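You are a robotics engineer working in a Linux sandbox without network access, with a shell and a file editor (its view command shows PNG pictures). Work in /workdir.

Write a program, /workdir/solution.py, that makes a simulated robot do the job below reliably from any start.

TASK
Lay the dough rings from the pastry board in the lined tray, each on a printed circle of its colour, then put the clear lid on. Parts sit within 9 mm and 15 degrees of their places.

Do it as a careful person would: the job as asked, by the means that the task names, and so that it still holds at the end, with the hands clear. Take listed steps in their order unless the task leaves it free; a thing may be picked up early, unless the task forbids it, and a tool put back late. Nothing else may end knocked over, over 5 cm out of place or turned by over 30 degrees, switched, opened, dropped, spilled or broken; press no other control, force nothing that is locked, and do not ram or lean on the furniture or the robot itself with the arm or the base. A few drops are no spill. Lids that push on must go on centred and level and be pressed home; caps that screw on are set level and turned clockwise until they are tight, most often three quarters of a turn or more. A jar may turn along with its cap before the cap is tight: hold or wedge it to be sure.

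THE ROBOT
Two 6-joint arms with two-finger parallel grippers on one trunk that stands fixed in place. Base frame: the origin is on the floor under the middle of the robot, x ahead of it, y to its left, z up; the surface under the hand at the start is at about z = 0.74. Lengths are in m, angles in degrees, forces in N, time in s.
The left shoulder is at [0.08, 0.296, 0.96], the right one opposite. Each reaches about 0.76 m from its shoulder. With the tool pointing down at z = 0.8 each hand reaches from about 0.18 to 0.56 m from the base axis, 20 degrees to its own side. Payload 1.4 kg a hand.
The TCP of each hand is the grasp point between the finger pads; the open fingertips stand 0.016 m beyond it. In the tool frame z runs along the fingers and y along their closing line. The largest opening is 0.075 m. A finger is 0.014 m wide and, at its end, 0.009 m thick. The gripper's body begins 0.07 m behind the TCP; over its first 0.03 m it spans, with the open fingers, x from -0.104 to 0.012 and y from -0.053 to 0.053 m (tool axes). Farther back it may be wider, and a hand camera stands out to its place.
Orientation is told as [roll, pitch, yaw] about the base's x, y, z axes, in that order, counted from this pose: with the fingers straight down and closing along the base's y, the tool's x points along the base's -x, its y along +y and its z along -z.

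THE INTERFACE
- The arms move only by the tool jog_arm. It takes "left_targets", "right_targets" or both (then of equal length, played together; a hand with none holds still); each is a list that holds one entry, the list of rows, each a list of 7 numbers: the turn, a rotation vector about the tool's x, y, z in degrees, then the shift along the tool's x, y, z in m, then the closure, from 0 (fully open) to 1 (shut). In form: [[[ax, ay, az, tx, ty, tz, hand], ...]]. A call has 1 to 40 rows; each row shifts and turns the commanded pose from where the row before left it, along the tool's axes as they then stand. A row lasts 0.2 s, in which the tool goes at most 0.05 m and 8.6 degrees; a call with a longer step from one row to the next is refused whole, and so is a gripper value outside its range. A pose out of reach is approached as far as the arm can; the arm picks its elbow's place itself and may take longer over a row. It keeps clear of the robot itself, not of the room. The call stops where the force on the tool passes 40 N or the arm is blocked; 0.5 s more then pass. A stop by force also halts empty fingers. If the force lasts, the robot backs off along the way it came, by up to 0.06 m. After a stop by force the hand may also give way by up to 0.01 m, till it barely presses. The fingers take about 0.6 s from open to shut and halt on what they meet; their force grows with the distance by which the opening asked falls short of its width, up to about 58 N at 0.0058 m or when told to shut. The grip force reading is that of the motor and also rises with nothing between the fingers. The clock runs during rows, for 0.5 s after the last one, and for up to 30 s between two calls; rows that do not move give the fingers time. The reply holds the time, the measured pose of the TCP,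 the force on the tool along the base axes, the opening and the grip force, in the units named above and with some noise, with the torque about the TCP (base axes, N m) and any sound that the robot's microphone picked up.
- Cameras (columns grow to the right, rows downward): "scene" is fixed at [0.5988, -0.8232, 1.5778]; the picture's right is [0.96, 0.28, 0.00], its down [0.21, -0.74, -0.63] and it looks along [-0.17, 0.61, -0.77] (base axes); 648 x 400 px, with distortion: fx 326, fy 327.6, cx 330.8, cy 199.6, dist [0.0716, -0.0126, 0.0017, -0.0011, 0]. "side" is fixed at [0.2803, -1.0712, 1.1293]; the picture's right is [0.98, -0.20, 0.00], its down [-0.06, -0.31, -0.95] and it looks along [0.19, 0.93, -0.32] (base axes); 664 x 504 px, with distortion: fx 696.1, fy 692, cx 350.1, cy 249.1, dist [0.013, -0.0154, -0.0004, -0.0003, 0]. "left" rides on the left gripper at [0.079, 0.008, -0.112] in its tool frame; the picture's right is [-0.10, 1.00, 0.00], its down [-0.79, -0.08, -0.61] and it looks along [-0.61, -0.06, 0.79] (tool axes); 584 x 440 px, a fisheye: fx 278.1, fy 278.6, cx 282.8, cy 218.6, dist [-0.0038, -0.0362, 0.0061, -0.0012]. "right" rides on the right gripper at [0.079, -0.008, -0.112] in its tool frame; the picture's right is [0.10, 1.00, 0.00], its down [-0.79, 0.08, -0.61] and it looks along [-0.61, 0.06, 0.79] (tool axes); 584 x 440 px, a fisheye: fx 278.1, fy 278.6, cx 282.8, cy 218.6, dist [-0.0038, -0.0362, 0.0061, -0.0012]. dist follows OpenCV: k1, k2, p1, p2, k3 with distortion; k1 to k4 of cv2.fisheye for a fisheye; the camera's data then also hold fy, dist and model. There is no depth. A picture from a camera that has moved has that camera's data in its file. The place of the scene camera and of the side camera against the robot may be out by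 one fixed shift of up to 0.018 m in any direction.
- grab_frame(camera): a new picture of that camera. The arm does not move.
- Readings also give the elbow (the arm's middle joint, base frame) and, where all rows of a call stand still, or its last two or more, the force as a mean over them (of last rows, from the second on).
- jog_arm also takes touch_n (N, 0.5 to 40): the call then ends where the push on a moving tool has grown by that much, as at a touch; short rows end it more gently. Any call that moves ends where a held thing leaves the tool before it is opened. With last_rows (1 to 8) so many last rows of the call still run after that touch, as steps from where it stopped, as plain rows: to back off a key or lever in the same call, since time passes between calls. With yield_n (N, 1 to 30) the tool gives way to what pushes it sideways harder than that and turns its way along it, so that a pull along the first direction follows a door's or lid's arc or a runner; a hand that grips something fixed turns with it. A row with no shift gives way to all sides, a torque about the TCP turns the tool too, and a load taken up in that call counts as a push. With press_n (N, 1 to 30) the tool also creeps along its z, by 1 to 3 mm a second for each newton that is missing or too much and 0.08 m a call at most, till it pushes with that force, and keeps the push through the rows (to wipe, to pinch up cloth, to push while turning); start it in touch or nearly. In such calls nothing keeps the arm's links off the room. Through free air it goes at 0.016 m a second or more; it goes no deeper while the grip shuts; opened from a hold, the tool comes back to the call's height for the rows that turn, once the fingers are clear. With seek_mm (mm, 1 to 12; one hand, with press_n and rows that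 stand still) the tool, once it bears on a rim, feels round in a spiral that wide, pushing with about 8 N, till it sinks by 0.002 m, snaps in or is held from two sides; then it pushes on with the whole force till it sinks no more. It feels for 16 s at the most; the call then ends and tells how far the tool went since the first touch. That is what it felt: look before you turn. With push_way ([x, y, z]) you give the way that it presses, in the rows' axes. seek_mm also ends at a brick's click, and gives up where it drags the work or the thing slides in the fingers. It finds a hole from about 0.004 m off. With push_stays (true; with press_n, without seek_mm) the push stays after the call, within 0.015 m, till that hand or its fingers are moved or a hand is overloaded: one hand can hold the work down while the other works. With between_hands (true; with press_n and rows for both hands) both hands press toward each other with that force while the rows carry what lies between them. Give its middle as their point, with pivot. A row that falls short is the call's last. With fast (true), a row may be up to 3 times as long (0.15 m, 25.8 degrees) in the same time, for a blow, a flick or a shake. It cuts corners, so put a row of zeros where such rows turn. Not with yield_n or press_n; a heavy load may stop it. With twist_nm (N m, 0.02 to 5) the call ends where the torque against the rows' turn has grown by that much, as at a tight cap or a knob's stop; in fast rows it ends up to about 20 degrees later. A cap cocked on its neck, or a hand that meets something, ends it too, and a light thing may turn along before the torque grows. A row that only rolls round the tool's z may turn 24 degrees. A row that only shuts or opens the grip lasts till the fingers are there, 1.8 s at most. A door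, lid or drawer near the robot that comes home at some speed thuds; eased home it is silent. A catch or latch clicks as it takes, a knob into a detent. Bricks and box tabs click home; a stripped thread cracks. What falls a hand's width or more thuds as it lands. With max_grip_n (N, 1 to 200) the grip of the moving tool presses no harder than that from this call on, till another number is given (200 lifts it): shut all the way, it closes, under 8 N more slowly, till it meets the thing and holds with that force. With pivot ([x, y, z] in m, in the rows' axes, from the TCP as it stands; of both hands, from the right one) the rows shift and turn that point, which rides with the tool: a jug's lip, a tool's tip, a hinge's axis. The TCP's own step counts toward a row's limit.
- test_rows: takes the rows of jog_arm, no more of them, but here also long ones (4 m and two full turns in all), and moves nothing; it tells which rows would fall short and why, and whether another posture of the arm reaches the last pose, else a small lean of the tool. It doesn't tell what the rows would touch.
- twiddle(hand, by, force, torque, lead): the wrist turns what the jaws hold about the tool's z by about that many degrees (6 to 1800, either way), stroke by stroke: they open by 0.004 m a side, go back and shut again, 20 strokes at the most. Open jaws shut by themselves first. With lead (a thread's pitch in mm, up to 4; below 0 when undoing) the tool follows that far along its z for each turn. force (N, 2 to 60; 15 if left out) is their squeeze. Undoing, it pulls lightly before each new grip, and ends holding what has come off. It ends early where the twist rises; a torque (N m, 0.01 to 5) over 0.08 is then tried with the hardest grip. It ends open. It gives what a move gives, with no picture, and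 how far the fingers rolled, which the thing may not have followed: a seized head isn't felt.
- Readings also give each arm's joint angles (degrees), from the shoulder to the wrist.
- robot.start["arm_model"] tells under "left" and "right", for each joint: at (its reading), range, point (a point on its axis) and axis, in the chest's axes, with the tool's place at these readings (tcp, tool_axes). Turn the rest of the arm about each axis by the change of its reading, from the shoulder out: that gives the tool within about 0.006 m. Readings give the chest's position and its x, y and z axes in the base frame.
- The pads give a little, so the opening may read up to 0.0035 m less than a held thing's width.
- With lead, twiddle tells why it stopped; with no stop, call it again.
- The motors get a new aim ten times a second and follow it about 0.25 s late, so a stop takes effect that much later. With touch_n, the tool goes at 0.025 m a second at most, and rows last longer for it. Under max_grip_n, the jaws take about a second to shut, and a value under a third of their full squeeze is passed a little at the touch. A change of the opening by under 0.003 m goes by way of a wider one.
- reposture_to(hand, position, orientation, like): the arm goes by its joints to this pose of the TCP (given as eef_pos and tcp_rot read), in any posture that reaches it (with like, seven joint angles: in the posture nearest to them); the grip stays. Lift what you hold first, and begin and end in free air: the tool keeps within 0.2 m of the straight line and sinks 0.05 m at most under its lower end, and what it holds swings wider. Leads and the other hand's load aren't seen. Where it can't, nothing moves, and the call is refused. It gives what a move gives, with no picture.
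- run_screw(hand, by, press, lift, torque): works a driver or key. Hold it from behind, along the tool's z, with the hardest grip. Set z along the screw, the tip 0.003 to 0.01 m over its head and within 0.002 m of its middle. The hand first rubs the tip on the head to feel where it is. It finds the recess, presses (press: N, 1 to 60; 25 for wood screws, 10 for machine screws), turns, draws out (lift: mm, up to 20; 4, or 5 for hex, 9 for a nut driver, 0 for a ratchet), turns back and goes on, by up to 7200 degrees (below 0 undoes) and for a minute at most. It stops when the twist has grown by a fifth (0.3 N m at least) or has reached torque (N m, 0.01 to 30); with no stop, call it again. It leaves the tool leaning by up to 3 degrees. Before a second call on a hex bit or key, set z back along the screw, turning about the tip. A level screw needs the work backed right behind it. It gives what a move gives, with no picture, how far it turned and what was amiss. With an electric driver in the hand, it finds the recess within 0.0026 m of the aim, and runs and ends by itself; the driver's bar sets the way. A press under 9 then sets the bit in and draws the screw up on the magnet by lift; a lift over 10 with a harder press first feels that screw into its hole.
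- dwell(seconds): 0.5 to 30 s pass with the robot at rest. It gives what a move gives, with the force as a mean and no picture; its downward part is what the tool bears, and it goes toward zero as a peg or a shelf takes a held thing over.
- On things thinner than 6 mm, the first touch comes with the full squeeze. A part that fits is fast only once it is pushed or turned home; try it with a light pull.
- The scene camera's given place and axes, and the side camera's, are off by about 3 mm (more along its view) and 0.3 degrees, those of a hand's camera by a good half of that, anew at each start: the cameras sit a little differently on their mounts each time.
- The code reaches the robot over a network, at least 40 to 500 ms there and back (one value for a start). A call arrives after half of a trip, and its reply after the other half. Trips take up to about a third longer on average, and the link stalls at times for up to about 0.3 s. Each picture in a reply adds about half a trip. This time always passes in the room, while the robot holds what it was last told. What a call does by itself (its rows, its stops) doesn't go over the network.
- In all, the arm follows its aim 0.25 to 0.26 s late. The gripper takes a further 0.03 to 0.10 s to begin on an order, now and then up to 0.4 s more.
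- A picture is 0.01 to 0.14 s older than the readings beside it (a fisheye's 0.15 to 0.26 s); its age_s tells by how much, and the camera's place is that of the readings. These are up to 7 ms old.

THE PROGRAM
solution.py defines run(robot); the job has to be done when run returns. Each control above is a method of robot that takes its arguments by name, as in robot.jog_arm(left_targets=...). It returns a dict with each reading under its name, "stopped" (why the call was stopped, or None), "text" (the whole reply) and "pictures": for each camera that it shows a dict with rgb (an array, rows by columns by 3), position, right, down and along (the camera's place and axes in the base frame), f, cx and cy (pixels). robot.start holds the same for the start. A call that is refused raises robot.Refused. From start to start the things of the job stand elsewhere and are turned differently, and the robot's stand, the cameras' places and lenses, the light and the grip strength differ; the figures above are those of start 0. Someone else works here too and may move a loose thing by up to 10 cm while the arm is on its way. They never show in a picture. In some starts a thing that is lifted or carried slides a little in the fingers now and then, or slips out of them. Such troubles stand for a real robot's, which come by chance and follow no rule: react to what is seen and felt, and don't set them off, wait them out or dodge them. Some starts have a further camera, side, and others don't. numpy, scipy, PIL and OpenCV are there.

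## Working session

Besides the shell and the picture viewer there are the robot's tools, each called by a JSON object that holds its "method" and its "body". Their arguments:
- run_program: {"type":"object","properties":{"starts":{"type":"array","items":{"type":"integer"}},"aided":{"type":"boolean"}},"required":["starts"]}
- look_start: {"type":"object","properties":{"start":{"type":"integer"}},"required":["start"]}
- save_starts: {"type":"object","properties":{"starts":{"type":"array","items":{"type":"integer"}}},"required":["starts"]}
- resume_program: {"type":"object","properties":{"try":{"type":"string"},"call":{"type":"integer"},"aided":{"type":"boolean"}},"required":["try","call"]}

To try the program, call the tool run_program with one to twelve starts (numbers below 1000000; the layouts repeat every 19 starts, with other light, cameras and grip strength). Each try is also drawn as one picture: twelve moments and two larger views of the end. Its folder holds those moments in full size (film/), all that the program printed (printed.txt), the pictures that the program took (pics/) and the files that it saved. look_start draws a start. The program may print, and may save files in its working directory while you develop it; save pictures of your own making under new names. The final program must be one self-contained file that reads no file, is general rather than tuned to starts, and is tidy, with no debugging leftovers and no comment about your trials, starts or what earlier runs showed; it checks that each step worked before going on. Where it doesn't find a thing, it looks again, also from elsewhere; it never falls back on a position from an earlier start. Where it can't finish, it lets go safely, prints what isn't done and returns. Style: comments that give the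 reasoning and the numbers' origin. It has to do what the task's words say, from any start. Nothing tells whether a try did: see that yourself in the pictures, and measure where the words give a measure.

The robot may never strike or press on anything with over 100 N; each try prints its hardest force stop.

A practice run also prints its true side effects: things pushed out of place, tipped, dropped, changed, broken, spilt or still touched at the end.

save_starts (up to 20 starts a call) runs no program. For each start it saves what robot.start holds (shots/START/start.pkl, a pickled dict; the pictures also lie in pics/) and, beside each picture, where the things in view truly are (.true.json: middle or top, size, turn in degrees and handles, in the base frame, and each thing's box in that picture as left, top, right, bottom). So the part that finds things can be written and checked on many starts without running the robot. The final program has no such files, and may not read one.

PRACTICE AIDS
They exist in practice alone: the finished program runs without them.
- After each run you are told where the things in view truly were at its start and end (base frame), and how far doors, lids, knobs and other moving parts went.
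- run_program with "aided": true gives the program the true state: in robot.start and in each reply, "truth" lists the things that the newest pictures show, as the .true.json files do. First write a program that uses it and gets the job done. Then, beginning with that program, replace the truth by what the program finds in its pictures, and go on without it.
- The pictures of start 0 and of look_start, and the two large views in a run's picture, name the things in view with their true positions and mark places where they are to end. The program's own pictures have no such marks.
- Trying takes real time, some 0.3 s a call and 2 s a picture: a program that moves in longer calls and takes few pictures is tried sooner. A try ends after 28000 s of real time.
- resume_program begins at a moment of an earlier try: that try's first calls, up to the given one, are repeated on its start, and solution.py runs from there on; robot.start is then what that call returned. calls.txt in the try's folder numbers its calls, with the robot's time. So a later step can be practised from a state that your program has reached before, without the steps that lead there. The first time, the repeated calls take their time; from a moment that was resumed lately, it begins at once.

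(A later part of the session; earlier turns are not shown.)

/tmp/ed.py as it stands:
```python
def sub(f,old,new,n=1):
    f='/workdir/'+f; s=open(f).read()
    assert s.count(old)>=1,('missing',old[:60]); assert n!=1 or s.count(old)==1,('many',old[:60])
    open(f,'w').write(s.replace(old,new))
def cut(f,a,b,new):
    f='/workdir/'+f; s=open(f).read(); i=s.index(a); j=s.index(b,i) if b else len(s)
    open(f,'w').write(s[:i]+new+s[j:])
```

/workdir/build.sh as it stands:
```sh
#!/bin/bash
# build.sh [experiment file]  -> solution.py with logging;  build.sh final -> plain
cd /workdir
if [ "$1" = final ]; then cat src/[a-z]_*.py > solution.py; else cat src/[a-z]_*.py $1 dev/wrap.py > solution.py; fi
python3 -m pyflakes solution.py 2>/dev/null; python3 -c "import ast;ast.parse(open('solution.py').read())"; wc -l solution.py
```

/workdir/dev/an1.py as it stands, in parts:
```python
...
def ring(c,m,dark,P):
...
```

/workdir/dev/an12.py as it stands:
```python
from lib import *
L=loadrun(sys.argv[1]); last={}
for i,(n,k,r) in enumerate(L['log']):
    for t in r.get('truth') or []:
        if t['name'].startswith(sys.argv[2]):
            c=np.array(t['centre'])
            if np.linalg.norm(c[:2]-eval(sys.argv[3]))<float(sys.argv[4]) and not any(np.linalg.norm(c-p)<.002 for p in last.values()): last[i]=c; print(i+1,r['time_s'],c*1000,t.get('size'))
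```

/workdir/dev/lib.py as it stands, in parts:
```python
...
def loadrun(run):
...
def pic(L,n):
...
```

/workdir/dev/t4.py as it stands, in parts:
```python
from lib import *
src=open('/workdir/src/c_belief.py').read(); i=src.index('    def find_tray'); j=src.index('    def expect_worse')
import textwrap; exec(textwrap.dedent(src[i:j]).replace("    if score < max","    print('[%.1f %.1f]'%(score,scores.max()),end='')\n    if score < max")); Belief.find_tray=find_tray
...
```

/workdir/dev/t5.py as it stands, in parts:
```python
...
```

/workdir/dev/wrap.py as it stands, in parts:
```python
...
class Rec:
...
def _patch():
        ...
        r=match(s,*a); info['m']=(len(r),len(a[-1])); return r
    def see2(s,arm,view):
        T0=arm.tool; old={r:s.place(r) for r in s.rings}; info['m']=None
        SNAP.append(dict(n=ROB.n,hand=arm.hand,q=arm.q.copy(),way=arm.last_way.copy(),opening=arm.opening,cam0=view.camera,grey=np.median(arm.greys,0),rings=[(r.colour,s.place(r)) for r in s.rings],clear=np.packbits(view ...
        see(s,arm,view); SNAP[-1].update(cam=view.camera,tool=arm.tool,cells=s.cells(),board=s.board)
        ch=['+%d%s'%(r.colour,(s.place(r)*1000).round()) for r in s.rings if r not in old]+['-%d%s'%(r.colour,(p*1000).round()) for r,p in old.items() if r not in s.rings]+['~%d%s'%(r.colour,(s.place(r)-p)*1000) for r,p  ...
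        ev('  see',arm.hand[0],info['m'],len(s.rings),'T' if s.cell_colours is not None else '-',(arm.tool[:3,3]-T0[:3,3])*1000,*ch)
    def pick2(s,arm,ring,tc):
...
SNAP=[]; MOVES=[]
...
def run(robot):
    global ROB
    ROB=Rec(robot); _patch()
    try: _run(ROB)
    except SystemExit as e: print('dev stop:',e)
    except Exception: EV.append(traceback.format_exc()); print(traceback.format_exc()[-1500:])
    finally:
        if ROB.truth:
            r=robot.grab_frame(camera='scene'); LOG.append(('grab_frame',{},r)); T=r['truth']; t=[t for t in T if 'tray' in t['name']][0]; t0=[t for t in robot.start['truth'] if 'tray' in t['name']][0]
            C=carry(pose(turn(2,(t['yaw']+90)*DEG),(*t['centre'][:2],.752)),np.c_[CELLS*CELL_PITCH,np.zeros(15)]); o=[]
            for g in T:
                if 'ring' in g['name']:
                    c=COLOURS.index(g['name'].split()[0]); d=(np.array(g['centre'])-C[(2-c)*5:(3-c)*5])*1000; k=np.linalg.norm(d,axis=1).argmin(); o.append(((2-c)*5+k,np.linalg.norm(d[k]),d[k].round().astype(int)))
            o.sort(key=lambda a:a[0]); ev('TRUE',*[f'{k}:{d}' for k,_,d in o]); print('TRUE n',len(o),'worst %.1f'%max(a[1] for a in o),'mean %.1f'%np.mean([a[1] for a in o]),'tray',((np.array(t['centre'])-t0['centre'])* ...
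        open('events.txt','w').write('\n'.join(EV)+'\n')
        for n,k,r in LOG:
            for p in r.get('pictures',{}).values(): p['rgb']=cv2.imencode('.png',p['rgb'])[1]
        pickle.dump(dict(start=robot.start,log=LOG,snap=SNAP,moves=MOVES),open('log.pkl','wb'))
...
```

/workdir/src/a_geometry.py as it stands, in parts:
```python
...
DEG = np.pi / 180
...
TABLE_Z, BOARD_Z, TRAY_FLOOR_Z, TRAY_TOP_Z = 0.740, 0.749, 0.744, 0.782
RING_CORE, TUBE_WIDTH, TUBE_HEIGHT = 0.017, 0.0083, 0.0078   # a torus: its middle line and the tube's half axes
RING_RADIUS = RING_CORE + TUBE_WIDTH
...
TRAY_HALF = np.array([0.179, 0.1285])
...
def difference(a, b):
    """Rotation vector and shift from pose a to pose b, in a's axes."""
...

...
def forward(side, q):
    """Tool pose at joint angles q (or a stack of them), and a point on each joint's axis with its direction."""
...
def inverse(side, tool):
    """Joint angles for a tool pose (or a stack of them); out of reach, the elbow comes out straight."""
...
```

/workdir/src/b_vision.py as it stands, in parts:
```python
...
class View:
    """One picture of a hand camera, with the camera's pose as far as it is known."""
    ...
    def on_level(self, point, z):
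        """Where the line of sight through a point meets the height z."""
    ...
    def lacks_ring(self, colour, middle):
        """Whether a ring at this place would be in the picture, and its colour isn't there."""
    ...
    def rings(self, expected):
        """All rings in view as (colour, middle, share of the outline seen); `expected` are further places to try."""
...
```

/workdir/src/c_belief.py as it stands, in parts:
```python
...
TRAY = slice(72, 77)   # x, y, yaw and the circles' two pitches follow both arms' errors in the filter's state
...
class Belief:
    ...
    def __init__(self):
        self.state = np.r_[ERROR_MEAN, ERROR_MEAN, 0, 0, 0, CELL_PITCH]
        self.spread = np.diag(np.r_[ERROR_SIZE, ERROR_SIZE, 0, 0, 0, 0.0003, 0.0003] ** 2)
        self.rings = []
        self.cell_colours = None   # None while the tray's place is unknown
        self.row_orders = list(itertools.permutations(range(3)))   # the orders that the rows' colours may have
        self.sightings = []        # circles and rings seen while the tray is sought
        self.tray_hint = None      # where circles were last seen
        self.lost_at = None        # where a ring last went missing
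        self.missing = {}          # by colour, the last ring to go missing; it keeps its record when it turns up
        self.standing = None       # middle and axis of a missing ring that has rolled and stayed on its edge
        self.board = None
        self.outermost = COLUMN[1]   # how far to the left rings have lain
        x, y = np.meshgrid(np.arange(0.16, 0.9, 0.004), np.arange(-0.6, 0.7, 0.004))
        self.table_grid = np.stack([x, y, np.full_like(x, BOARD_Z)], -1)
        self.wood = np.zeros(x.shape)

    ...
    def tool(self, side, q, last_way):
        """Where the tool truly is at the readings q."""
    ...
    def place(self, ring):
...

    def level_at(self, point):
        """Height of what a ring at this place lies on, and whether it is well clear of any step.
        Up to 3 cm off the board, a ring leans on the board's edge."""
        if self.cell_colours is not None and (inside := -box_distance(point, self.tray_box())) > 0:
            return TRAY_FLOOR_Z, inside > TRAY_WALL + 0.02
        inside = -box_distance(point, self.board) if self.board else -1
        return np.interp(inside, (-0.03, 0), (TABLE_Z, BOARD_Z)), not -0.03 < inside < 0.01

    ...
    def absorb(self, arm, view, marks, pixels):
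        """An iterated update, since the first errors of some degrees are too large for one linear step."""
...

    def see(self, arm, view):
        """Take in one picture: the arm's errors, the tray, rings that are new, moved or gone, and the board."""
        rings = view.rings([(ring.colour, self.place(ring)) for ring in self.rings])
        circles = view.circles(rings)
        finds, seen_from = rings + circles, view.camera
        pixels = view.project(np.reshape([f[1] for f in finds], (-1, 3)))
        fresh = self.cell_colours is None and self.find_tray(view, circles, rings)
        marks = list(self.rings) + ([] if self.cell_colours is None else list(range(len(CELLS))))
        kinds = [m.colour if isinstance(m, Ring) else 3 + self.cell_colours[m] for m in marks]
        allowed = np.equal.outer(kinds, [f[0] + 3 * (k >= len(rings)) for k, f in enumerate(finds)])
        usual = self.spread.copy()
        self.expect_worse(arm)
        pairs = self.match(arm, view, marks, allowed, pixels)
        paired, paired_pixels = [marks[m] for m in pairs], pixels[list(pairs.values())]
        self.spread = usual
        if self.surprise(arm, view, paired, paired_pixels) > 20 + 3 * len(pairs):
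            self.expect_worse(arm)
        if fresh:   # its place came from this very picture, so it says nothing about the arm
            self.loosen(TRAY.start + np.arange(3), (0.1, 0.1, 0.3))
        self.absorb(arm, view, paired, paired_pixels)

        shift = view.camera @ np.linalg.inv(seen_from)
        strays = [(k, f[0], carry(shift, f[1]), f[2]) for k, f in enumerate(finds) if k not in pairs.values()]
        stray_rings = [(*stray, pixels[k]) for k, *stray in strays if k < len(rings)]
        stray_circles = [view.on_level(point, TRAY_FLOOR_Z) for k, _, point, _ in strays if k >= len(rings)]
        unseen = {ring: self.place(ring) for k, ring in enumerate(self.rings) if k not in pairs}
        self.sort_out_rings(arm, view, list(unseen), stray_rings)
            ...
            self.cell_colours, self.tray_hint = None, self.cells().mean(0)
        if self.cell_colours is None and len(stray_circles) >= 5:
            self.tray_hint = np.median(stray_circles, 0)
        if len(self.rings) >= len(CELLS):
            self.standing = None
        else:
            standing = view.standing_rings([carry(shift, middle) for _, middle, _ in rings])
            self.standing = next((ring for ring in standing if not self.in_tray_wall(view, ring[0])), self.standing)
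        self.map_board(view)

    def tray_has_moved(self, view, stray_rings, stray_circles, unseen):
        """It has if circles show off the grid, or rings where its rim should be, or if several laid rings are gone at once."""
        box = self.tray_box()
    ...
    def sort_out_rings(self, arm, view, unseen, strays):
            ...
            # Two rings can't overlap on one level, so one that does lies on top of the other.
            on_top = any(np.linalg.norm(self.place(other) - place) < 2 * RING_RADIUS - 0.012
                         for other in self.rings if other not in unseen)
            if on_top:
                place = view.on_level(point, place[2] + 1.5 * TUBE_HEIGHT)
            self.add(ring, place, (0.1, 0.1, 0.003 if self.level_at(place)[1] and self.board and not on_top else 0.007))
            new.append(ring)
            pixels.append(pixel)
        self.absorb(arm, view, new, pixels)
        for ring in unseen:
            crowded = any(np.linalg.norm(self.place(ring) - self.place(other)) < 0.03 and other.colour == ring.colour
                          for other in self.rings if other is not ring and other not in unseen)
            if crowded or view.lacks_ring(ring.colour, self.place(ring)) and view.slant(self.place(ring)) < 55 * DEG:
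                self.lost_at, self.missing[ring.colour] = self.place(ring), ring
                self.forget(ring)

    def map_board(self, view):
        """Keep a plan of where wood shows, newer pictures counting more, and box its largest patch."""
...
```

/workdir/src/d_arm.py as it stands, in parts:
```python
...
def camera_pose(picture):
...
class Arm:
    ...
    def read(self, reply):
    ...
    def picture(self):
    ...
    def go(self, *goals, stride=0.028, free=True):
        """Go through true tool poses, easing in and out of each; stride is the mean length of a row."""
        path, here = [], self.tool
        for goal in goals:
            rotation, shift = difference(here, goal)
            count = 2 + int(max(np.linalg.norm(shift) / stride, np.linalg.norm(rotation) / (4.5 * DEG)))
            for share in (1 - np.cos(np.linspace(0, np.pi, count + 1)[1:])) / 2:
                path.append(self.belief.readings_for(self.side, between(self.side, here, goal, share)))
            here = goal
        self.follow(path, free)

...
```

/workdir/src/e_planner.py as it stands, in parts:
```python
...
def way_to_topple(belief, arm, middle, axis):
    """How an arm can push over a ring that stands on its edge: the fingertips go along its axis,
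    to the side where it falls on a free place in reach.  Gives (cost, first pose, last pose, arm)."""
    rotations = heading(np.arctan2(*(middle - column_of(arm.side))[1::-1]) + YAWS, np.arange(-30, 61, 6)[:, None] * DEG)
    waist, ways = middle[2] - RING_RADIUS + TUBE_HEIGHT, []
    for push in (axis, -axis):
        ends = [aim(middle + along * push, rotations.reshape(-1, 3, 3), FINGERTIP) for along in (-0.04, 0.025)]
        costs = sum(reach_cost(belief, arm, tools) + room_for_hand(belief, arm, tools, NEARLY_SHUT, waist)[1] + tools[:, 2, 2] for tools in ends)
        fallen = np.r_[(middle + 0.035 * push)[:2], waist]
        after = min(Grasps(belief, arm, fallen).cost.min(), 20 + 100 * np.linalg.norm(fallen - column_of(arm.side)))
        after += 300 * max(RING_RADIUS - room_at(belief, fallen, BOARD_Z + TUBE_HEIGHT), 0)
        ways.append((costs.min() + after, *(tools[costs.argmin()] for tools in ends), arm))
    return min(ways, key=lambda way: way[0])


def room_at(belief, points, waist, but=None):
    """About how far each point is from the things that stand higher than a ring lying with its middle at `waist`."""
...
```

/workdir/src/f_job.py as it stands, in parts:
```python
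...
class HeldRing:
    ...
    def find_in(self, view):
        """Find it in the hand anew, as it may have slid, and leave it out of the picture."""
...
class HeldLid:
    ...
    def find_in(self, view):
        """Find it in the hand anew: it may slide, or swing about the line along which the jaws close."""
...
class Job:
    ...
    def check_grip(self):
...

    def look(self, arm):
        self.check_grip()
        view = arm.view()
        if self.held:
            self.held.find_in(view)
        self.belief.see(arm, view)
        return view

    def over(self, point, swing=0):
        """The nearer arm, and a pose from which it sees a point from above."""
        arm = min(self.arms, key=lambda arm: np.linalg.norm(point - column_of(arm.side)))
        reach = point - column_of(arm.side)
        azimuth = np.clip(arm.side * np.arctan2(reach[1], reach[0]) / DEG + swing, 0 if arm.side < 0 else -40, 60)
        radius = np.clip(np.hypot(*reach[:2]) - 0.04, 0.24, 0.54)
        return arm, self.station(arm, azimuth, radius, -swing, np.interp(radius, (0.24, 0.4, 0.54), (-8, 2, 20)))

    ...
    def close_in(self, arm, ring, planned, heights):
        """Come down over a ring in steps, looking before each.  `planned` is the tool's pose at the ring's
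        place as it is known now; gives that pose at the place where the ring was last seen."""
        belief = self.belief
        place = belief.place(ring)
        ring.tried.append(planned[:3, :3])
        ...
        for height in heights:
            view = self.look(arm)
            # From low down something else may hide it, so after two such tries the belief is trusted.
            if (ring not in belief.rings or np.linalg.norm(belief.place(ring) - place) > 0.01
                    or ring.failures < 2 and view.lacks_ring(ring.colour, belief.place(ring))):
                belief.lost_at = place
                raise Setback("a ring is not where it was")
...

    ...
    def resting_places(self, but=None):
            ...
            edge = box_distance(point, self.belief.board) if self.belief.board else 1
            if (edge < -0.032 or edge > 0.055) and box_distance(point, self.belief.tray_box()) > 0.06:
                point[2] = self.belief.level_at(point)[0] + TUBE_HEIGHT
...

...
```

```bash
cd /workdir/dev; export OMP_NUM_THREADS=1; cat > /tmp/q.py <<'E'
import sys; sys.path.insert(0,'/workdir/dev')
from lib import *
L=loadrun('021_start13')
for m in L['moves']:
    if m['n'] in (23,25,27,76,78,80): print(m['n'],m['rows'],'q0',m['q0']/DEG,'goal',m['goal']/DEG,'cmd',m['cmd']/DEG,'q',m['q']/DEG)
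for j in (24,75):
    n,k,r=L['log'][j]; print(np.round(np.array(k['left_targets'][0])[-7:,:6]*(1,1,1,1000,1000,1000),1)); print(len(k['left_targets'][0]),L['log'][j-2][2]['time_s'],r['time_s']); print(r['text'][:900]); print(L['log'][j+1][2]['text'][:400])
mount=None
for s in L['snap']:
    if s['hand']=='left':
        p=pic(L,s['n']); X=np.linalg.inv(forward(-1,s['q'])[0])@camera_pose(p)
        mount=X if mount is None else mount; a,b=difference(mount,X); print(s['n'],p['age_s'],a/DEG,b*1000) if s['n']<30 or 72<s['n']<82 else 0
E
python3 /tmp/q.py
```

```text
23 6 q0 [ 15.5   12.18 104.73  74.76  92.28 -20.96] goal [ 11.36  28.79  79.42  73.12  88.15 -28.19] cmd [ 10.99  30.07  78.37  72.57  87.49 -28.82] q [ 11.3   29.07  79.16  72.94  88.02 -28.11]
25 6 q0 [ 11.3   29.07  79.16  72.94  88.02 -28.11] goal [ 10.65  56.28  31.97  78.07  84.99 -15.09] cmd [ 10.22  57.72  30.99  78.65  84.35 -14.37] q [ 10.69  56.36  30.52  78.74  84.94 -14.92]
27 7 q0 [ 10.69  56.36  30.52  78.74  84.94 -14.92] goal [28.92 56.38 32.33 75.72 94.67 13.55] cmd [29.45 54.59 33.06 75.09 95.4  14.25] q [29.29 54.56 33.6  75.46 94.64 13.41]
76 9 q0 [22.56 34.7  70.82 79.09 89.73 -1.63] goal [ 3.66 57.43 30.33 76.44 89.74 -0.55] cmd [ 2.99 58.85 29.31 77.25 90.55  0.22] q [ 3.3  57.09 29.9  77.39 90.12 -0.29]
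78 2 q0 [ 3.3  57.09 29.9  77.39 90.12 -0.29] goal [ 3.86 57.53 30.23 76.51 89.7  -0.57] cmd [ 4.37 58.94 30.95 75.59 88.85 -1.3 ] q [ 4.02 58.09 30.04 76.88 89.37 -0.85]
80 8 q0 [ 4.02 58.09 30.04 76.88 89.37 -0.85] goal [25.25 56.67 31.99 75.06 89.1  -0.62] cmd [25.76 55.1  32.71 74.14 88.3   0.12] q [25.49 55.1  34.82 73.59 88.66 -0.48]
[[ -0.3  -1.   -0.9  -8.6   3.9   0.2]
 [ -0.2  -1.8  -2.4 -19.9   8.2   0.4]
 [ -0.7  -3.7  -3.2 -33.   11.9   2.6]
 [ -0.5  -3.7  -3.1 -33.7   9.6   4.9]
 [ -0.2  -2.7  -2.3 -25.    5.4   5.3]
 [ -0.1  -1.   -0.8  -9.2   1.5   2.4]
 [  0.    0.    0.    0.    0.    0. ]]
8 40.9 43.9
time_s: 43.9
left_eef_pos: [0.5504, 0.204, 0.9357]
left_tcp_rot: [-1.1, -15.2, -26.1]
left_force: [2.2, -1.7, 3.0]
left_moment: [0.1, 0.04, -0.01]
left_opening: 0.0752
left_grip_force: 0.0
left_joint angles: [10.7, 56.4, 0.0, 30.3, 78.8, 85.0, -14.9]
left_elbow: [0.2965, 0.2532, 1.1068]
right_eef_pos: [0.2843, -0.443, 1.1279]
right_tcp_rot: [-2.2, -24.0, -29.3]
right_force: [-0.3, 0.9, -2.0]
right_moment: [-0.06, -0.01, 0.04]
right_opening: 0.0751
right_grip_force: 0.1
right_joint angles: [-31.3, -4.4, 0.0, 74.0, 86.4, 91.4, -1.8]
right_elbow: [0.0598, -0.3011, 1.2241]
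left joints allow a turn about the tool's z of: [100.0, -130.0]
chest position: [0.0, 0.0001, 0.9599]
chest axes: [[1.0, 0.0, 0.0], [0.0, 1.0, 0.0], [0.0, 0.0, 1.0]]
taken
[[ -0.2  -3.3  -3.2 -23.4  22.8   1.6]
 [ -0.4  -3.5  -3.4 -24.7  25.7   3.1]
 [ -1.2  -1.6  -3.2 -16.   27.1   3.3]
 [ -0.6  -2.6  -2.6 -18.5  21.5   4.5]
 [ -0.4  -1.7  -1.7 -12.1  14.3   3.6]
 [ -0.1  -0.6  -0.6  -4.2   5.    1.4]
 [  0.    0.    0.    0.    0.    0. ]]
11 139.8 143.0
time_s: 143.0
left_eef_pos: [0.5647, 0.2715, 0.9328]
left_tcp_rot: [0.2, -15.6, -3.6]
left_force: [-0.6, -0.9, 2.0]
left_moment: [-0.04, 0.06, -0.03]
left_opening: 0.0747
left_grip_force: 0.0
left_joint angles: [3.3, 57.0, 0.0, 30.1, 77.3, 90.1, -0.3]
left_elbow: [0.3036, 0.2873, 1.1043]
right_eef_pos: [0.2833, -0.4432, 1.1306]
right_tcp_rot: [-2.2, -24.5, -29.6]
right_force: [1.1, -0.4, 0.5]
right_moment: [0.0, -0.02, 0.01]
right_opening: 0.0751
right_grip_force: 0.1
right_joint angles: [-31.5, -4.7, 0.0, 73.6, 86.6, 91.4, -1.7]
right_elbow: [0.0571, -0.2995, 1.2243]
left joints allow a turn about the tool's z of: [120.0, -120.0]
chest position: [-0.0001, -0.0, 0.96]
chest axes: [[1.0, 0.0, 0.0], [0.0, 1.0, 0.0], [0.0, 0.0, 1.0]]
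hardest press of base, trunk or arm so far: 49 N
stops so far: 1
taken
18 0.18 [ 0. -0.  0.] [0. 0. 0.]
20 0.168 [-0.03  0.07  0.05] [-0.07 -0.35  0.4 ]
22 0.177 [-0.1   0.05  0.06] [ 0.12 -0.54  0.16]
24 0.166 [-0.04  0.01  0.11] [ 0.17 -0.13 -0.02]
26 0.191 [0.16 0.01 0.04] [-0.03 -0.49  0.43]
28 0.173 [-0.08  0.02  0.1 ] [0.43 0.42 0.2 ]
75 0.175 [-0.1   0.04  0.02] [ 0.1  -0.33  0.03]
77 0.185 [-0.52  0.03  0.16] [0.83 1.17 0.28]
79 0.168 [-0.1   0.06  0.15] [0.72 0.42 0.1 ]
81 0.174 [-0.08  0.    0.09] [ 0.69 -0.07  0.34]
```

```bash
cd /workdir; python3 - <<'E'
import glob,re
tot=0
for f in sorted(glob.glob('runs/01[4-9]*/events.txt')+glob.glob('runs/021*/events.txt')):
    T=[l for l in open(f) if '  see ' in l]; tot+=len(T)
    for i,l in enumerate(T):
        m=re.search(r'see (\w) \((\d+), (\d+)\) (\d+) (.) \[(.*?)\]',l)
        if m and i>1 and m[5]=='T':
            d=[abs(float(x)) for x in m[6].split()]
            if (int(m[3])>=3 and int(m[2])<.5*int(m[3])) or (i>11 and max(d)>6): print(f.split('/')[1],l[:170].rstrip())
print(tot)
E
```

```text
014_start2  37    77   see l (2, 2) 15 T [-6.9  4.3 -0.5] ~0[-5.1  2.4  0. ] ~1[-5.6  2.4  0. ] ~2[-4.6  2.4 -0. ] ~0[-4.7  2.9  0. ] ~1[-4.7  3.4  0. ] ~0[-5.7  3.4  0. ] ~2[-5.6
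015_start19  48    82   see l (2, 2) 15 T [3.3 0.1 6.4]
021_start13  26    44   see l (0, 6) 18 T [ 0. -0.  0.] +0[639. 275. 748.] +0[466.  11. 757.] +1[549.  25. 757.] +2[531. 173. 757.] +2[530. 104. 757.] +2[620.  41. 751.] -1[582.  -2.
021_start13  77   143   see l (2, 6) 17 T [0.2 0.6 0.2] +0[639. 277. 748.] +2[529. 314. 748.] +2[623.  41. 751.] -2[664.  13. 747.] -0[678. 274. 748.] ~2[-27.6  10.3   1.5]
3780
```

```bash
cd /workdir/dev; export OMP_NUM_THREADS=1; python3 an12.py 021_start11 pandan "(0.27,0.36)" 0.12; python3 an12.py 021_start11 cocoa "(0.25,0.1)" 0.12; python3 t5.py 021_start11 58 199 340; cat > t14.py <<'E'
from lib import *
import re
for run in sys.argv[1:]:
    L=loadrun(run); S={s['n']:s for s in L['snap']}; T=open(f'/workdir/runs/{run}/events.txt').read().split('\n'); out=[]
    for i,l in enumerate(T):
        m=re.search(r'PICK \w+ (\w+) \[(.*?)\]',l) or re.search(r'DRAW (\w+) \[(.*?)\]',l)
        if not m: continue
        P=np.array(m[2].split(),float)/1000; r=''
        for l2 in T[i+1:i+3]:
            if '  see ' not in l2: break
            s=S[int(l2.split()[0])]; p=pic(L,s['n']); v=View(p,s['grey'],s['cam']); v.clear=np.unpackbits(s['clear'])[:v.clear.size].reshape(v.clear.shape).astype(np.float32)
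            F=[f for f in v.rings(s['rings']) if np.linalg.norm(v.on_level(f[1],P[2])-P)<.012]; r+=str(int(F[0][2]*9.99)) if F else '-'
        out.append(('D' if 'DRAW' in l else '')+r+(l[:3] if '-' in r else ''))
    print(run,*out)
E
(python3 t14.py 020_start125 020_start114 020_start115 020_start116 > /tmp/o1 &  python3 t14.py 020_start124 020_start122 020_start129 020_start119 021_start13 > /tmp/o2; wait); cat /tmp/o1 /tmp/o2
```

```text
51 110.8 [291. 353. 833.] [0.049, 0.051, 0.015]
52 113.3 [294. 352. 786.] [0.049, 0.051, 0.015]
53 115.6 [292. 353. 776.] [0.049, 0.051, 0.015]
54 116.8 [325. 367.  42.] [0.049, 0.051, 0.015]
55 119.3 [348. 304.   8.] [0.049, 0.051, 0.015]
333 698.5 [269. 119. 822.] [0.051, 0.05, 0.016]
334 700.8 [267. 122. 772.] [0.051, 0.05, 0.016]
335 702.5 [266. 123. 767.] [0.051, 0.05, 0.016]
336 703.8 [271. 123.  36.] [0.051, 0.05, 0.016]
337 706.2 [279.  73.   8.] [0.051, 0.05, 0.016]
020_start125 66 88 7- 74 9- 94 98 77 77 44 87 99 99 77 99 98 89 64 D99 99 --369 76 -417 D86 55
020_start114 87 98 99 99 -107 98 98 77 75 89 99 99 99 66 99 99 97 99 99
020_start115 88 88 98 99 98 77 76 86 99 76 87 99 99 99 87 D78 87 88 99
020_start116 76 88 9- 73 87 76 76 98 99 64 76 88 99 98 99 --275 99 88
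020_start124 77 87 98 99 99 98 65 99 88 98 65 99 88 98 --281 87 87 97 99 6-384 96
020_start122 98 88 88 98 99 88 67 99 99 98 98 99 D87 88 99 99 88 74 44 89 87 --431 --443 88 5-489 99 --530 7-538 --546 -562 6-568
020_start129 88 99 99 66 99 99 99 87 67 9-188 98 99 86 99 99 99 86 D98 88 86 76
020_start119 76 88 98 88 99 98 54 99 87 67 89 87 99 99 99 88 D77 66 99 88
021_start13 -- 28 66 77 86
```

View /workdir/view/a.png

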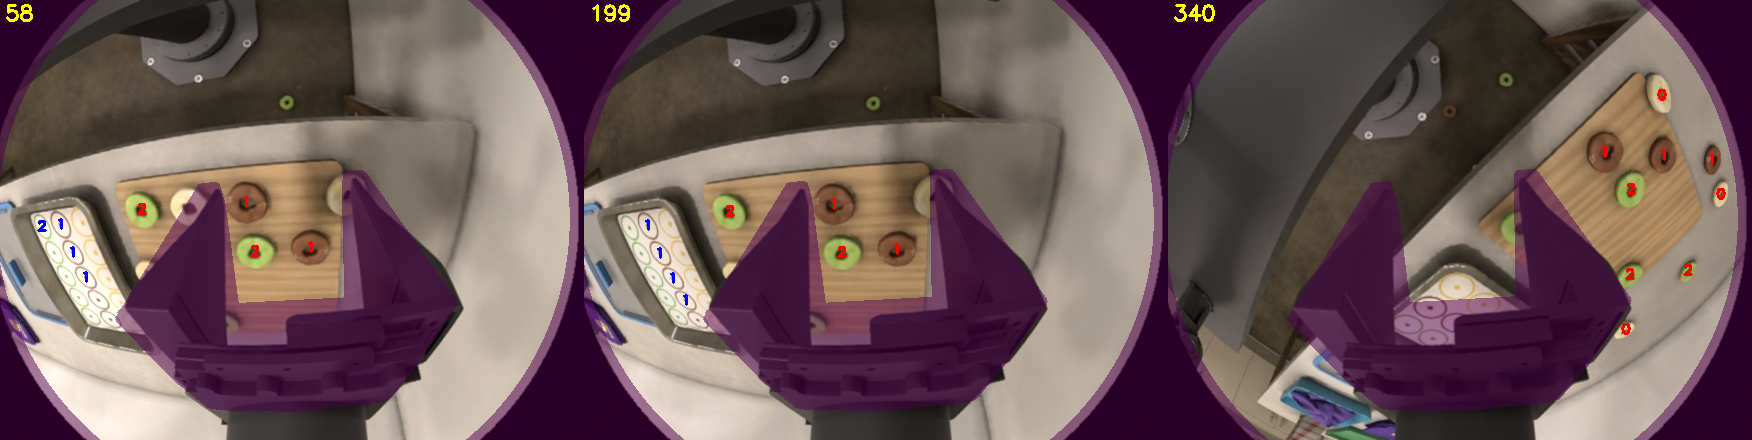

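```bash
cd /workdir; cat > /tmp/p1.py <<'E'
exec(open('/tmp/ed.py').read())
B='src/c_belief.py'; J='src/f_job.py'; A='src/d_arm.py'; P='src/e_planner.py'
sub(A,'''            count = 2 + int(max(np.linalg.norm(shift) / stride, np.linalg.norm(rotation) / (4.5 * DEG)))
''','''            # Near full reach a short way swings the elbow far; done fast, it overshoots and spoils the next picture.
            swing = np.abs(inverse(self.side, goal) - inverse(self.side, here)).max()
            count = 2 + int(max(np.linalg.norm(shift) / stride, np.linalg.norm(rotation) / (4.5 * DEG), swing / (4.5 * DEG)))
''')
sub(B,'''    def see(self, arm, view):
        """Take in one picture: the arm's errors, the tray, rings that are new, moved or gone, and the board."""
''','''    def see(self, arm, view, wary=False):
        """Take in one picture: the arm's errors, the tray, rings that are new, moved or gone, and the board.
        If wary, a picture in which most finds are unexpected is left unused.  Gives whether it was used."""
''')
sub(B,'''        self.spread = usual
''','''        self.spread = usual
        if wary and len(finds) - len(pairs) >= max(3, len(pairs)):
            return False
        self.in_sight = paired
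''')
sub(B,'''        self.map_board(view)

    def tray_has_moved''','''        self.map_board(view)
        return True

    def tray_has_moved''')
sub(B,'''        self.absorb(arm, view, new, pixels)
''','''        self.absorb(arm, view, new, pixels)
        self.in_sight += new
''')
sub(B,'''        self.cell_colours = None   # None''','''        self.in_sight = []         # what the last picture showed of them
        self.cell_colours = None   # None''')
sub(B,'''    def level_at(self, point):''','''    def table_front(self):
        """The table reaches at least as near as the tray's near end."""
        return self.state[TRAY][0] - TRAY_HALF[0]

    def level_at(self, point):''')
cut(J,'    def look(self, arm):','    def over(','''    def look(self, arm):
        """A picture that upsets much of the belief has to be borne out by a second: the arm may have been swaying."""
        for wary in (True, False):
            self.check_grip()
            view = arm.view()
            if self.held:
                self.held.find_in(view)
            if self.belief.see(arm, view, wary):
                return view
            arm.read(arm.robot.dwell(seconds=0.5))

''')
sub(J,'''            # From low down something else may hide it, so after two such tries the belief is trusted.
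            if (ring not in belief.rings or np.linalg.norm(belief.place(ring) - place) > 0.01
                    or ring.failures < 2 and view.lacks_ring(ring.colour, belief.place(ring))):
''','''            # The first look has to show its outline, the second its colour; but from low down
            # something else may hide it, so after two failed tries the belief is trusted.
            missed = ring not in belief.in_sight and (height == heights[0] or view.lacks_ring(ring.colour, place))
            if ring not in belief.rings or np.linalg.norm(belief.place(ring) - place) > 0.01 or missed and ring.failures < 2:
''')
sub(J,'''            if (edge < -0.032 or edge > 0.055) and box_distance''','''            on_table = edge > 0.055 and x > self.belief.table_front() + RING_RADIUS
            if (edge < -0.032 or on_table) and box_distance''')
sub(P,'''        after += 300 * max(RING_RADIUS - room_at(belief, fallen, BOARD_Z + TUBE_HEIGHT), 0)
''','''        room = min(room_at(belief, fallen, BOARD_Z + TUBE_HEIGHT), fallen[0] - belief.table_front())
        after += 300 * max(RING_RADIUS - room, 0)
''')
W='dev/wrap.py'
sub(W,'def see2(s,arm,view):','def see2(s,arm,view,wary=False):')
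sub(W,'see(s,arm,view); SNAP','used=see(s,arm,view,wary); SNAP')
sub(W,'''(arm.tool[:3,3]-T0[:3,3])*1000,*ch)''','''(arm.tool[:3,3]-T0[:3,3])*1000,*ch,'' if used else 'UNUSED'); return used''')
E
python3 /tmp/p1.py; ./build.sh; sed -n '/def see/,/def tray_has_moved/p' src/c_belief.py; sed -n 155,165p runs/020_start125/calls.txt | cut -c1-150
```

```text
1973 solution.py
    def see(self, arm, view, wary=False):
        """Take in one picture: the arm's errors, the tray, rings that are new, moved or gone, and the board.
        If wary, a picture in which most finds are unexpected is left unused.  Gives whether it was used."""
        rings = view.rings([(ring.colour, self.place(ring)) for ring in self.rings])
        circles = view.circles(rings)
        finds, seen_from = rings + circles, view.camera
        pixels = view.project(np.reshape([f[1] for f in finds], (-1, 3)))
        fresh = self.cell_colours is None and self.find_tray(view, circles, rings)
        marks = list(self.rings) + ([] if self.cell_colours is None else list(range(len(CELLS))))
        kinds = [m.colour if isinstance(m, Ring) else 3 + self.cell_colours[m] for m in marks]
        allowed = np.equal.outer(kinds, [f[0] + 3 * (k >= len(rings)) for k, f in enumerate(finds)])
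        usual = self.spread.copy()
        self.expect_worse(arm)
        pairs = self.match(arm, view, marks, allowed, pixels)
        paired, paired_pixels = [marks[m] for m in pairs], pixels[list(pairs.values())]
        self.spread = usual
        if wary and len(finds) - len(pairs) >= max(3, len(pairs)):
            return False
        self.in_sight = paired
        if self.surprise(arm, view, paired, paired_pixels) > 20 + 3 * len(pairs):
            self.expect_worse(arm)
        if fresh:   # its place came from this very picture, so it says nothing about the arm
            self.loosen(TRAY.start + np.arange(3), (0.1, 0.1, 0.3))
        self.absorb(arm, view, paired, paired_pixels)

        shift = view.camera @ np.linalg.inv(seen_from)
        strays = [(k, f[0], carry(shift, f[1]), f[2]) for k, f in enumerate(finds) if k not in pairs.values()]
        stray_rings = [(*stray, pixels[k]) for k, *stray in strays if k < len(rings)]
        stray_circles = [view.on_level(point, TRAY_FLOOR_Z) for k, _, point, _ in strays if k >= len(rings)]
        unseen = {ring: self.place(ring) for k, ring in enumerate(self.rings) if k not in pairs}
        self.sort_out_rings(arm, view, list(unseen), stray_rings)
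        if self.cell_colours is not None and self.tray_has_moved(view, stray_rings, stray_circles, unseen):
            self.forget_rings_in_tray()
            self.cell_colours, self.tray_hint = None, self.cells().mean(0)
        if self.cell_colours is None and len(stray_circles) >= 5:
            self.tray_hint = np.median(stray_circles, 0)
        if len(self.rings) >= len(CELLS):
            self.standing = None
        else:
            standing = view.standing_rings([carry(shift, middle) for _, middle, _ in rings])
            self.standing = next((ring for ring in standing if not self.in_tray_wall(view, ring[0])), self.standing)
        self.map_board(view)
        return True

    def tray_has_moved(self, view, stray_rings, stray_circles, unseen):
155 272.6 s grab_frame
156 274.5 s jog_arm
157 274.6 s grab_frame
158 276.3 s jog_arm
159 277.7 s jog_arm
160 283.1 s jog_arm
161 285.3 s jog_arm
162 286.8 s dwell
163 288.6 s jog_arm
164 291.4 s jog_arm
165 291.5 s grab_frame
```

```bash
cd /workdir; cat > /tmp/p1.py <<'E'
exec(open('/tmp/ed.py').read())
B='src/c_belief.py'
sub(B,'''        if wary and len(finds) - len(pairs) >= max(3, len(pairs)):''','''        if wary and self.cell_colours is not None and not fresh and len(finds) - len(pairs) >= max(3, len(pairs)):''')
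sub('dev/wrap.py',"t0=[t for t in robot.start['truth'] if 'tray' in t['name']][0]","t0=([t for t in robot.start.get('truth') or [] if 'tray' in t['name']]+[t])[0]")
E
python3 /tmp/p1.py; ./build.sh
```

```text
1973 solution.py
```

{"method": "resume_program", "body": {"try": "020_start125", "call": 161, "aided": true}}

```text
start 125: the program ran to its end; ended at 824 s after 291 calls; force stops 0; side effects: none; picture: runs/022_start125/film.png
truly, at the start (base frame, m): lined tray middle [0.52, -0.095, 0.761], turned -90.0 degrees; plain dough ring middle [0.374, 0.368, 0.756], turned -167.0 degrees; plain dough ring middle [0.493, 0.081, 0.757], turned 9.0 degrees; plain dough ring middle [0.648, 0.429, 0.748], turned 21.0 degrees; plain dough ring middle [0.387, 0.179, 0.757], turned -136.0 degrees; plain dough ring middle [0.775, 0.101, 0.748], turned -177.0 degrees; cocoa dough ring middle [0.458, 0.323, 0.757], turned -2.0 degrees; cocoa dough ring middle [0.607, 0.088, 0.757], turned -151.0 degrees; cocoa dough ring middle [0.388, 0.251, 0.757], turned 157.0 degrees; cocoa dough ring middle [0.459, 0.178, 0.757], turned 132.0 degrees; cocoa dough ring middle [0.562, 0.43, 0.748], turned 134.0 degrees; pandan dough ring middle [0.387, 0.107, 0.757], turned -69.0 degrees; pandan dough ring middle [0.604, 0.178, 0.757], turned 136.0 degrees; pandan dough ring middle [0.759, 0.29, 0.748], turned 35.0 degrees; pandan dough ring middle [0.459, 0.251, 0.757], turned 65.0 degrees; pandan dough ring middle [0.534, 0.257, 0.757], turned -100.0 degrees
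truly, at the end (base frame, m): lined tray middle [0.52, -0.095, 0.761], turned -90.0 degrees; plain dough ring middle [0.461, -0.03, 0.752], turned 69.0 degrees; plain dough ring middle [0.634, -0.032, 0.752], turned -26.0 degrees; plain dough ring middle [0.521, -0.027, 0.752], turned -34.0 degrees; plain dough ring middle [0.584, -0.026, 0.752], turned -129.0 degrees; plain dough ring middle [0.401, -0.032, 0.752], turned 159.0 degrees; cocoa dough ring middle [0.464, -0.094, 0.752], turned -39.0 degrees; cocoa dough ring middle [0.517, -0.093, 0.752], turned -163.0 degrees; cocoa dough ring middle [0.579, -0.096, 0.752], turned 124.0 degrees; cocoa dough ring middle [0.637, -0.096, 0.752], turned 107.0 degrees; cocoa dough ring middle [0.401, -0.095, 0.752], turned 111.0 degrees; pandan dough ring middle [0.635, -0.159, 0.752], turned -78.0 degrees; pandan dough ring middle [0.524, -0.161, 0.752], turned 99.0 degrees; pandan dough ring middle [0.404, -0.159, 0.752], turned -54.0 degrees; pandan dough ring middle [0.575, -0.161, 0.752], turned 43.0 degrees; pandan dough ring middle [0.462, -0.157, 0.752], turned -141.0 degrees
508 Setback: the left arm stopped: stopped in row 18 (left hand): the held thing left the tool; the commanded pose is now t
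659 Setback: the left arm stopped: stopped in row 21 (left hand): the held thing left the tool; the commanded pose is now t
695 Setback: a ring is not where it was
The rings lie on their circles and the lid is on.
TRUE n 15 worst 7.1 mean 2.8 tray [0. 0.]
```

```bash
cd /workdir; grep -E "SETBACK|PICK|TOPPLE|DRAW|SURVEY|UNUSED|OFFS|TRUE|LIDSITS|grip" runs/022_start125/events.txt | cut -c1-260; grep -A8 TOPPLE runs/022_start125/events.txt | cut -c1-200
```

```text
  2     0 SURVEY
 30   333 PICK left plain [644. 426. 749.] cost 2.8 yaw/tilt 6 30 open 73
 37   347   grip 0.0502 7.2 at [648.5 428.2 751.5]
 46   362   grip 0.058 0.1 at [516.6 -34.8 762.8]
 48   364 PICK left pandan [452. 247. 757.] cost 0.0 yaw/tilt -8 12 open 63
 59   382   grip 0.0487 7.4 at [450.5 250.5 760.6]
 65   391   grip 0.0722 0.1 at [404.1 115.5 763.3]
 67   393 PICK right pandan [405. 115. 757.] cost 2.9 yaw/tilt 50 24 open 73
 75   413   grip 0.0509 7.5 at [404.8 113.8 755.7]
 81   423   grip 0.0577 0.0 at [ 565.2 -164.2  757.6]
 83   425 PICK left cocoa [451. 321. 757.] cost 0.5 yaw/tilt 3 24 open 73
 91   444   grip 0.0494 7.8 at [452.7 320.2 760.9]
 99   457   grip 0.0635 0.1 at [ 453.5 -100.2  759.4]
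101   459 PICK left pandan [596. 173. 757.] cost 4.6 yaw/tilt -13 43 open 73
109   474   grip 0.0501 7.5 at [599.5 169.6 760.5]
118   488   grip 0.0582 0.0 at [ 515.5 -169.4  765. ]
120   490 PICK left pandan [527. 252. 756.] cost 2.7 yaw/tilt -6 34 open 73
127   503   grip 0.0477 10.2 at [533.1 250.2 760.6]
128   508 SETBACK the left arm stopped: stopped in row 18 (left hand): the held thing left the tool; the commanded pose is now the measured one
133   520 PICK left pandan [546. 116. 757.] cost 3.4 yaw/tilt -21 34 open 73
143   541   grip 0.0476 11.8 at [553.5 115.3 760.5]
149   551   grip 0.057 0.1 at [ 455.5 -170.3  761.9]
151   553 PICK left cocoa [552. 428. 747.] cost 0.3 yaw/tilt 3 18 open 73
158   569   grip 0.0493 6.7 at [553.9 429.  751.1]
165   583   grip 0.0643 0.1 at [ 397.7 -100.5  761.7]
167   585 PICK left plain [366. 359. 759.] cost 3.8 yaw/tilt 77 24 open 73
174   600   grip 0.051 7.7 at [372.9 360.7 760.8]
180   614   grip 0.0579 0.1 at [453.1 -37.1 762.9]
182   615 DRAW left [750.5 288.3 747.1] to [692.5 289.3 757.1] 0.02 [ -1. 134. -90.] [ -1. 140. -90.] [-3.6 74.1 49.9  5.  86.3 86.5]
191   637 PICK left pandan [700. 288. 747.] cost 6.4 yaw/tilt -1 40 open 73
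200   654   grip 0.0493 7.6 at [707.9 292.4 750.4]
201   659 SETBACK the left arm stopped: stopped in row 21 (left hand): the held thing left the tool; the commanded pose is now the measured one
207   666 PICK left pandan [665.  81. 749.] cost 6.5 yaw/tilt -20 40 open 63
215   679   grip 0.0494 10.1 at [667.   78.1 750.9]
221   689   grip 0.0566 0.0 at [ 396.2 -165.1  760.6]
223   691 PICK left plain [575. -32. 756.] cost 6.8 yaw/tilt -51 34 open 57
225   695 SETBACK a ring is not where it was
230   708 DRAW left [770.3  99.  748.8] to [666.4 128.4 758.8] 0.02 [-10.8 118.  -90. ] [-15.8 140.  -90. ] [ 12.9  81.6  47.4 -16.1  91.2  91.1]
240   733 PICK left plain [672. 126. 749.] cost 6.1 yaw/tilt -16 40 open 68
247   747   grip 0.0505 5.3 at [675.8 127.7 751.1]
256   761   grip 0.0576 0.1 at [396.1 -35.5 765.7]
263   775 OFFS [-1 -2  0] [-3 -1  1] [-3 -3  3] [5 3 4] [-2  1 -1] [ 0 -1  0] [1 2 4] [-5 -1  0] [ 3  1 -1] [ 4 -3  0] [-1  0 -2] [-2 -2  0] [0 0 4] [ 1 -1  0] [-1 -1  3]
265   780 LIDSITS False [  -8.  -278.9  -33.5] [-0.3 -0.  -1. ]
272   792   grip 0.0198 35.7 at [ 500.1 -376.5  762.1]
286   813   grip 0.0446 0.1 at [506.8 -98.7 796.2]
289   818 LIDSITS True [-0.7  0.8 -0.1] [ 0.  -0.   0.4]
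290   823 TRUE 0:[1 0 0] 1:[1 2 0] 2:[ 4 -2  0] 3:[-4 -2  0] 4:[-2  0  0] 5:[-2  0  0] 6:[3 1 0] 7:[-3  2  0] 8:[ 0 -1  0] 9:[ 0 -1  0] 10:[-2 -1  0] 11:[0 1 0] 12:[1 4 0] 13:[5 5 0] 14:[-3 -1  0]
```

```bash
cd /workdir/dev; cat > an14.py <<'E'
import glob,re,sys,numpy as np
np.set_printoptions(precision=1,suppress=True,linewidth=200)
R=[]
for f in sorted(sum((glob.glob(f'/workdir/runs/{p}_*/events.txt') for p in sys.argv[1:]),[])):
    T=open(f).read().split('\n')
    for i,l in enumerate(T):
        m=re.search(r'held \[(.*?)\] (-?\d+)',l)
        if not m: continue
        h=np.array(m[1].split(),float); g=re.search(r'grip ([\d.]+) ([\d.]+)',T[i-1]); slip=False; ih=[np.nan]*3
        pk=[x for x in T[max(i-8,0):i] if 'PICK' in x][-1]
        for l2 in T[i+1:i+10]:
            if 'PICK' in l2 or ' grip ' in l2: break
            if 'left the tool' in l2 or 'slipped out' in l2: slip=True
            k=re.search(r'inhand .*-> \[(.*?)\]',l2)
            if k and np.isnan(ih[0]): ih=np.array(k[1].split(),float)
        R.append((h[0],h[2],float(m[2]),float(g[1])*1000,float(g[2]),ih[0],ih[2],slip,'left' in pk,['plain','cocoa','pandan'].index(pk.split()[4])))
        if slip: print(f.split('/')[3],np.array(R[-1]))
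R=np.array(R); print(len(R),R[:,7].sum()); print('mean',np.nanmean(R,0),'sd',np.nanstd(R,0))
for a,b in ((-20,-2),(-2,0),(0,2),(2,4),(4,5.5),(5.5,7),(7,20)):
    k=(R[:,0]>=a)&(R[:,0]<b); print(a,b,k.sum(),'slips',R[k,7].sum(),'tilt %.0f'%R[k,2].mean(),'open %.1f'%R[k,3].mean(),'inhand',np.nanmean(R[k,5:7],0),'z %.1f'%R[k,1].mean())
for arm in (0,1):
  for a,b in ((-40,10),(10,25),(25,36),(36,60)):
    k=(R[:,2]>=a)&(R[:,2]<b)&(R[:,8]==arm); print('RL'[arm],'tilt',a,b,k.sum(),R[k,:2].mean(0),R[k,:2].std(0),np.nanmean(R[k,5:7],0),R[k,7].sum())
E
python3 an14.py 014 015 016 017 018 020 022
```

```text
016_start89 [ 4.2 10.1 25.  49.8  7.1  nan  nan  1.   0.   1. ]
016_start90 [ 3.3  9.2 31.  49.8  7.4  nan  nan  1.   0.   0. ]
016_start91 [ 6.3  9.5 36.  48.8  7.8  nan  nan  1.   0.   1. ]
018_start112 [ 1.1  9.5 24.  51.   7.6  nan  nan  1.   1.   0. ]
018_start131 [ 9.2  8.4 32.  44.3  7.4  nan  nan  1.   1.   1. ]
018_start96 [-1.1  7.1 30.  48.7  9.7  nan  nan  1.   1.   1. ]
020_start125 [ 5.7 10.5 41.  49.7  8.1  nan  nan  1.   1.   2. ]
022_start125 [ 7.5  9.2 36.  47.7 10.2  nan  nan  1.   1.   2. ]
022_start125 [ 6.4  8.7 41.  49.3  7.6  nan  nan  1.   1.   2. ]
584 9.0
mean [ 1.4  8.8 24.4 49.8  8.6  2.1  9.7  0.   0.4  1.1] sd [ 2.3  1.3 13.   0.8  2.1  2.3  1.7  0.1  0.5  0.8]
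-20 -2 25 slips 0.0 tilt 18 open 50.0 inhand [-2.2  9.4] z 8.3
-2 0 134 slips 1.0 tilt 19 open 50.1 inhand [-0.1  9.5] z 8.2
0 2 197 slips 1.0 tilt 22 open 49.8 inhand [1.8 9.9] z 8.8
2 4 159 slips 1.0 tilt 28 open 49.7 inhand [ 3.5 10. ] z 9.2
4 5.5 42 slips 1.0 tilt 35 open 49.5 inhand [4.9 9.5] z 9.1
5.5 7 18 slips 3.0 tilt 39 open 49.2 inhand [6.1 8.8] z 8.6
7 20 9 slips 2.0 tilt 35 open 48.5 inhand [9.1 9.6] z 8.9
R tilt -40 10 12 [0.1 7.9] [1.5 1.7] [0.7 9.3] 0.0
R tilt 10 25 157 [0.8 9.2] [1.7 1.5] [ 1.3 10.2] 0.0
R tilt 25 36 109 [2.  8.6] [1.8 1. ] [ 3.2 10.1] 2.0
R tilt 36 60 57 [2.9 8.3] [2.1 1.1] [4.3 9.7] 1.0
L tilt -40 10 29 [0.2 8.4] [1.4 1.5] [0.3 8.7] 0.0
L tilt 10 25 89 [-0.1  8.8] [1.8 1.5] [0.1 9.2] 1.0
L tilt 25 36 78 [2.  8.9] [2.6 1.1] [2.5 9.7] 2.0
L tilt 36 60 53 [3.3 8.5] [2.6 0.8] [3.9 9.3] 3.0
```

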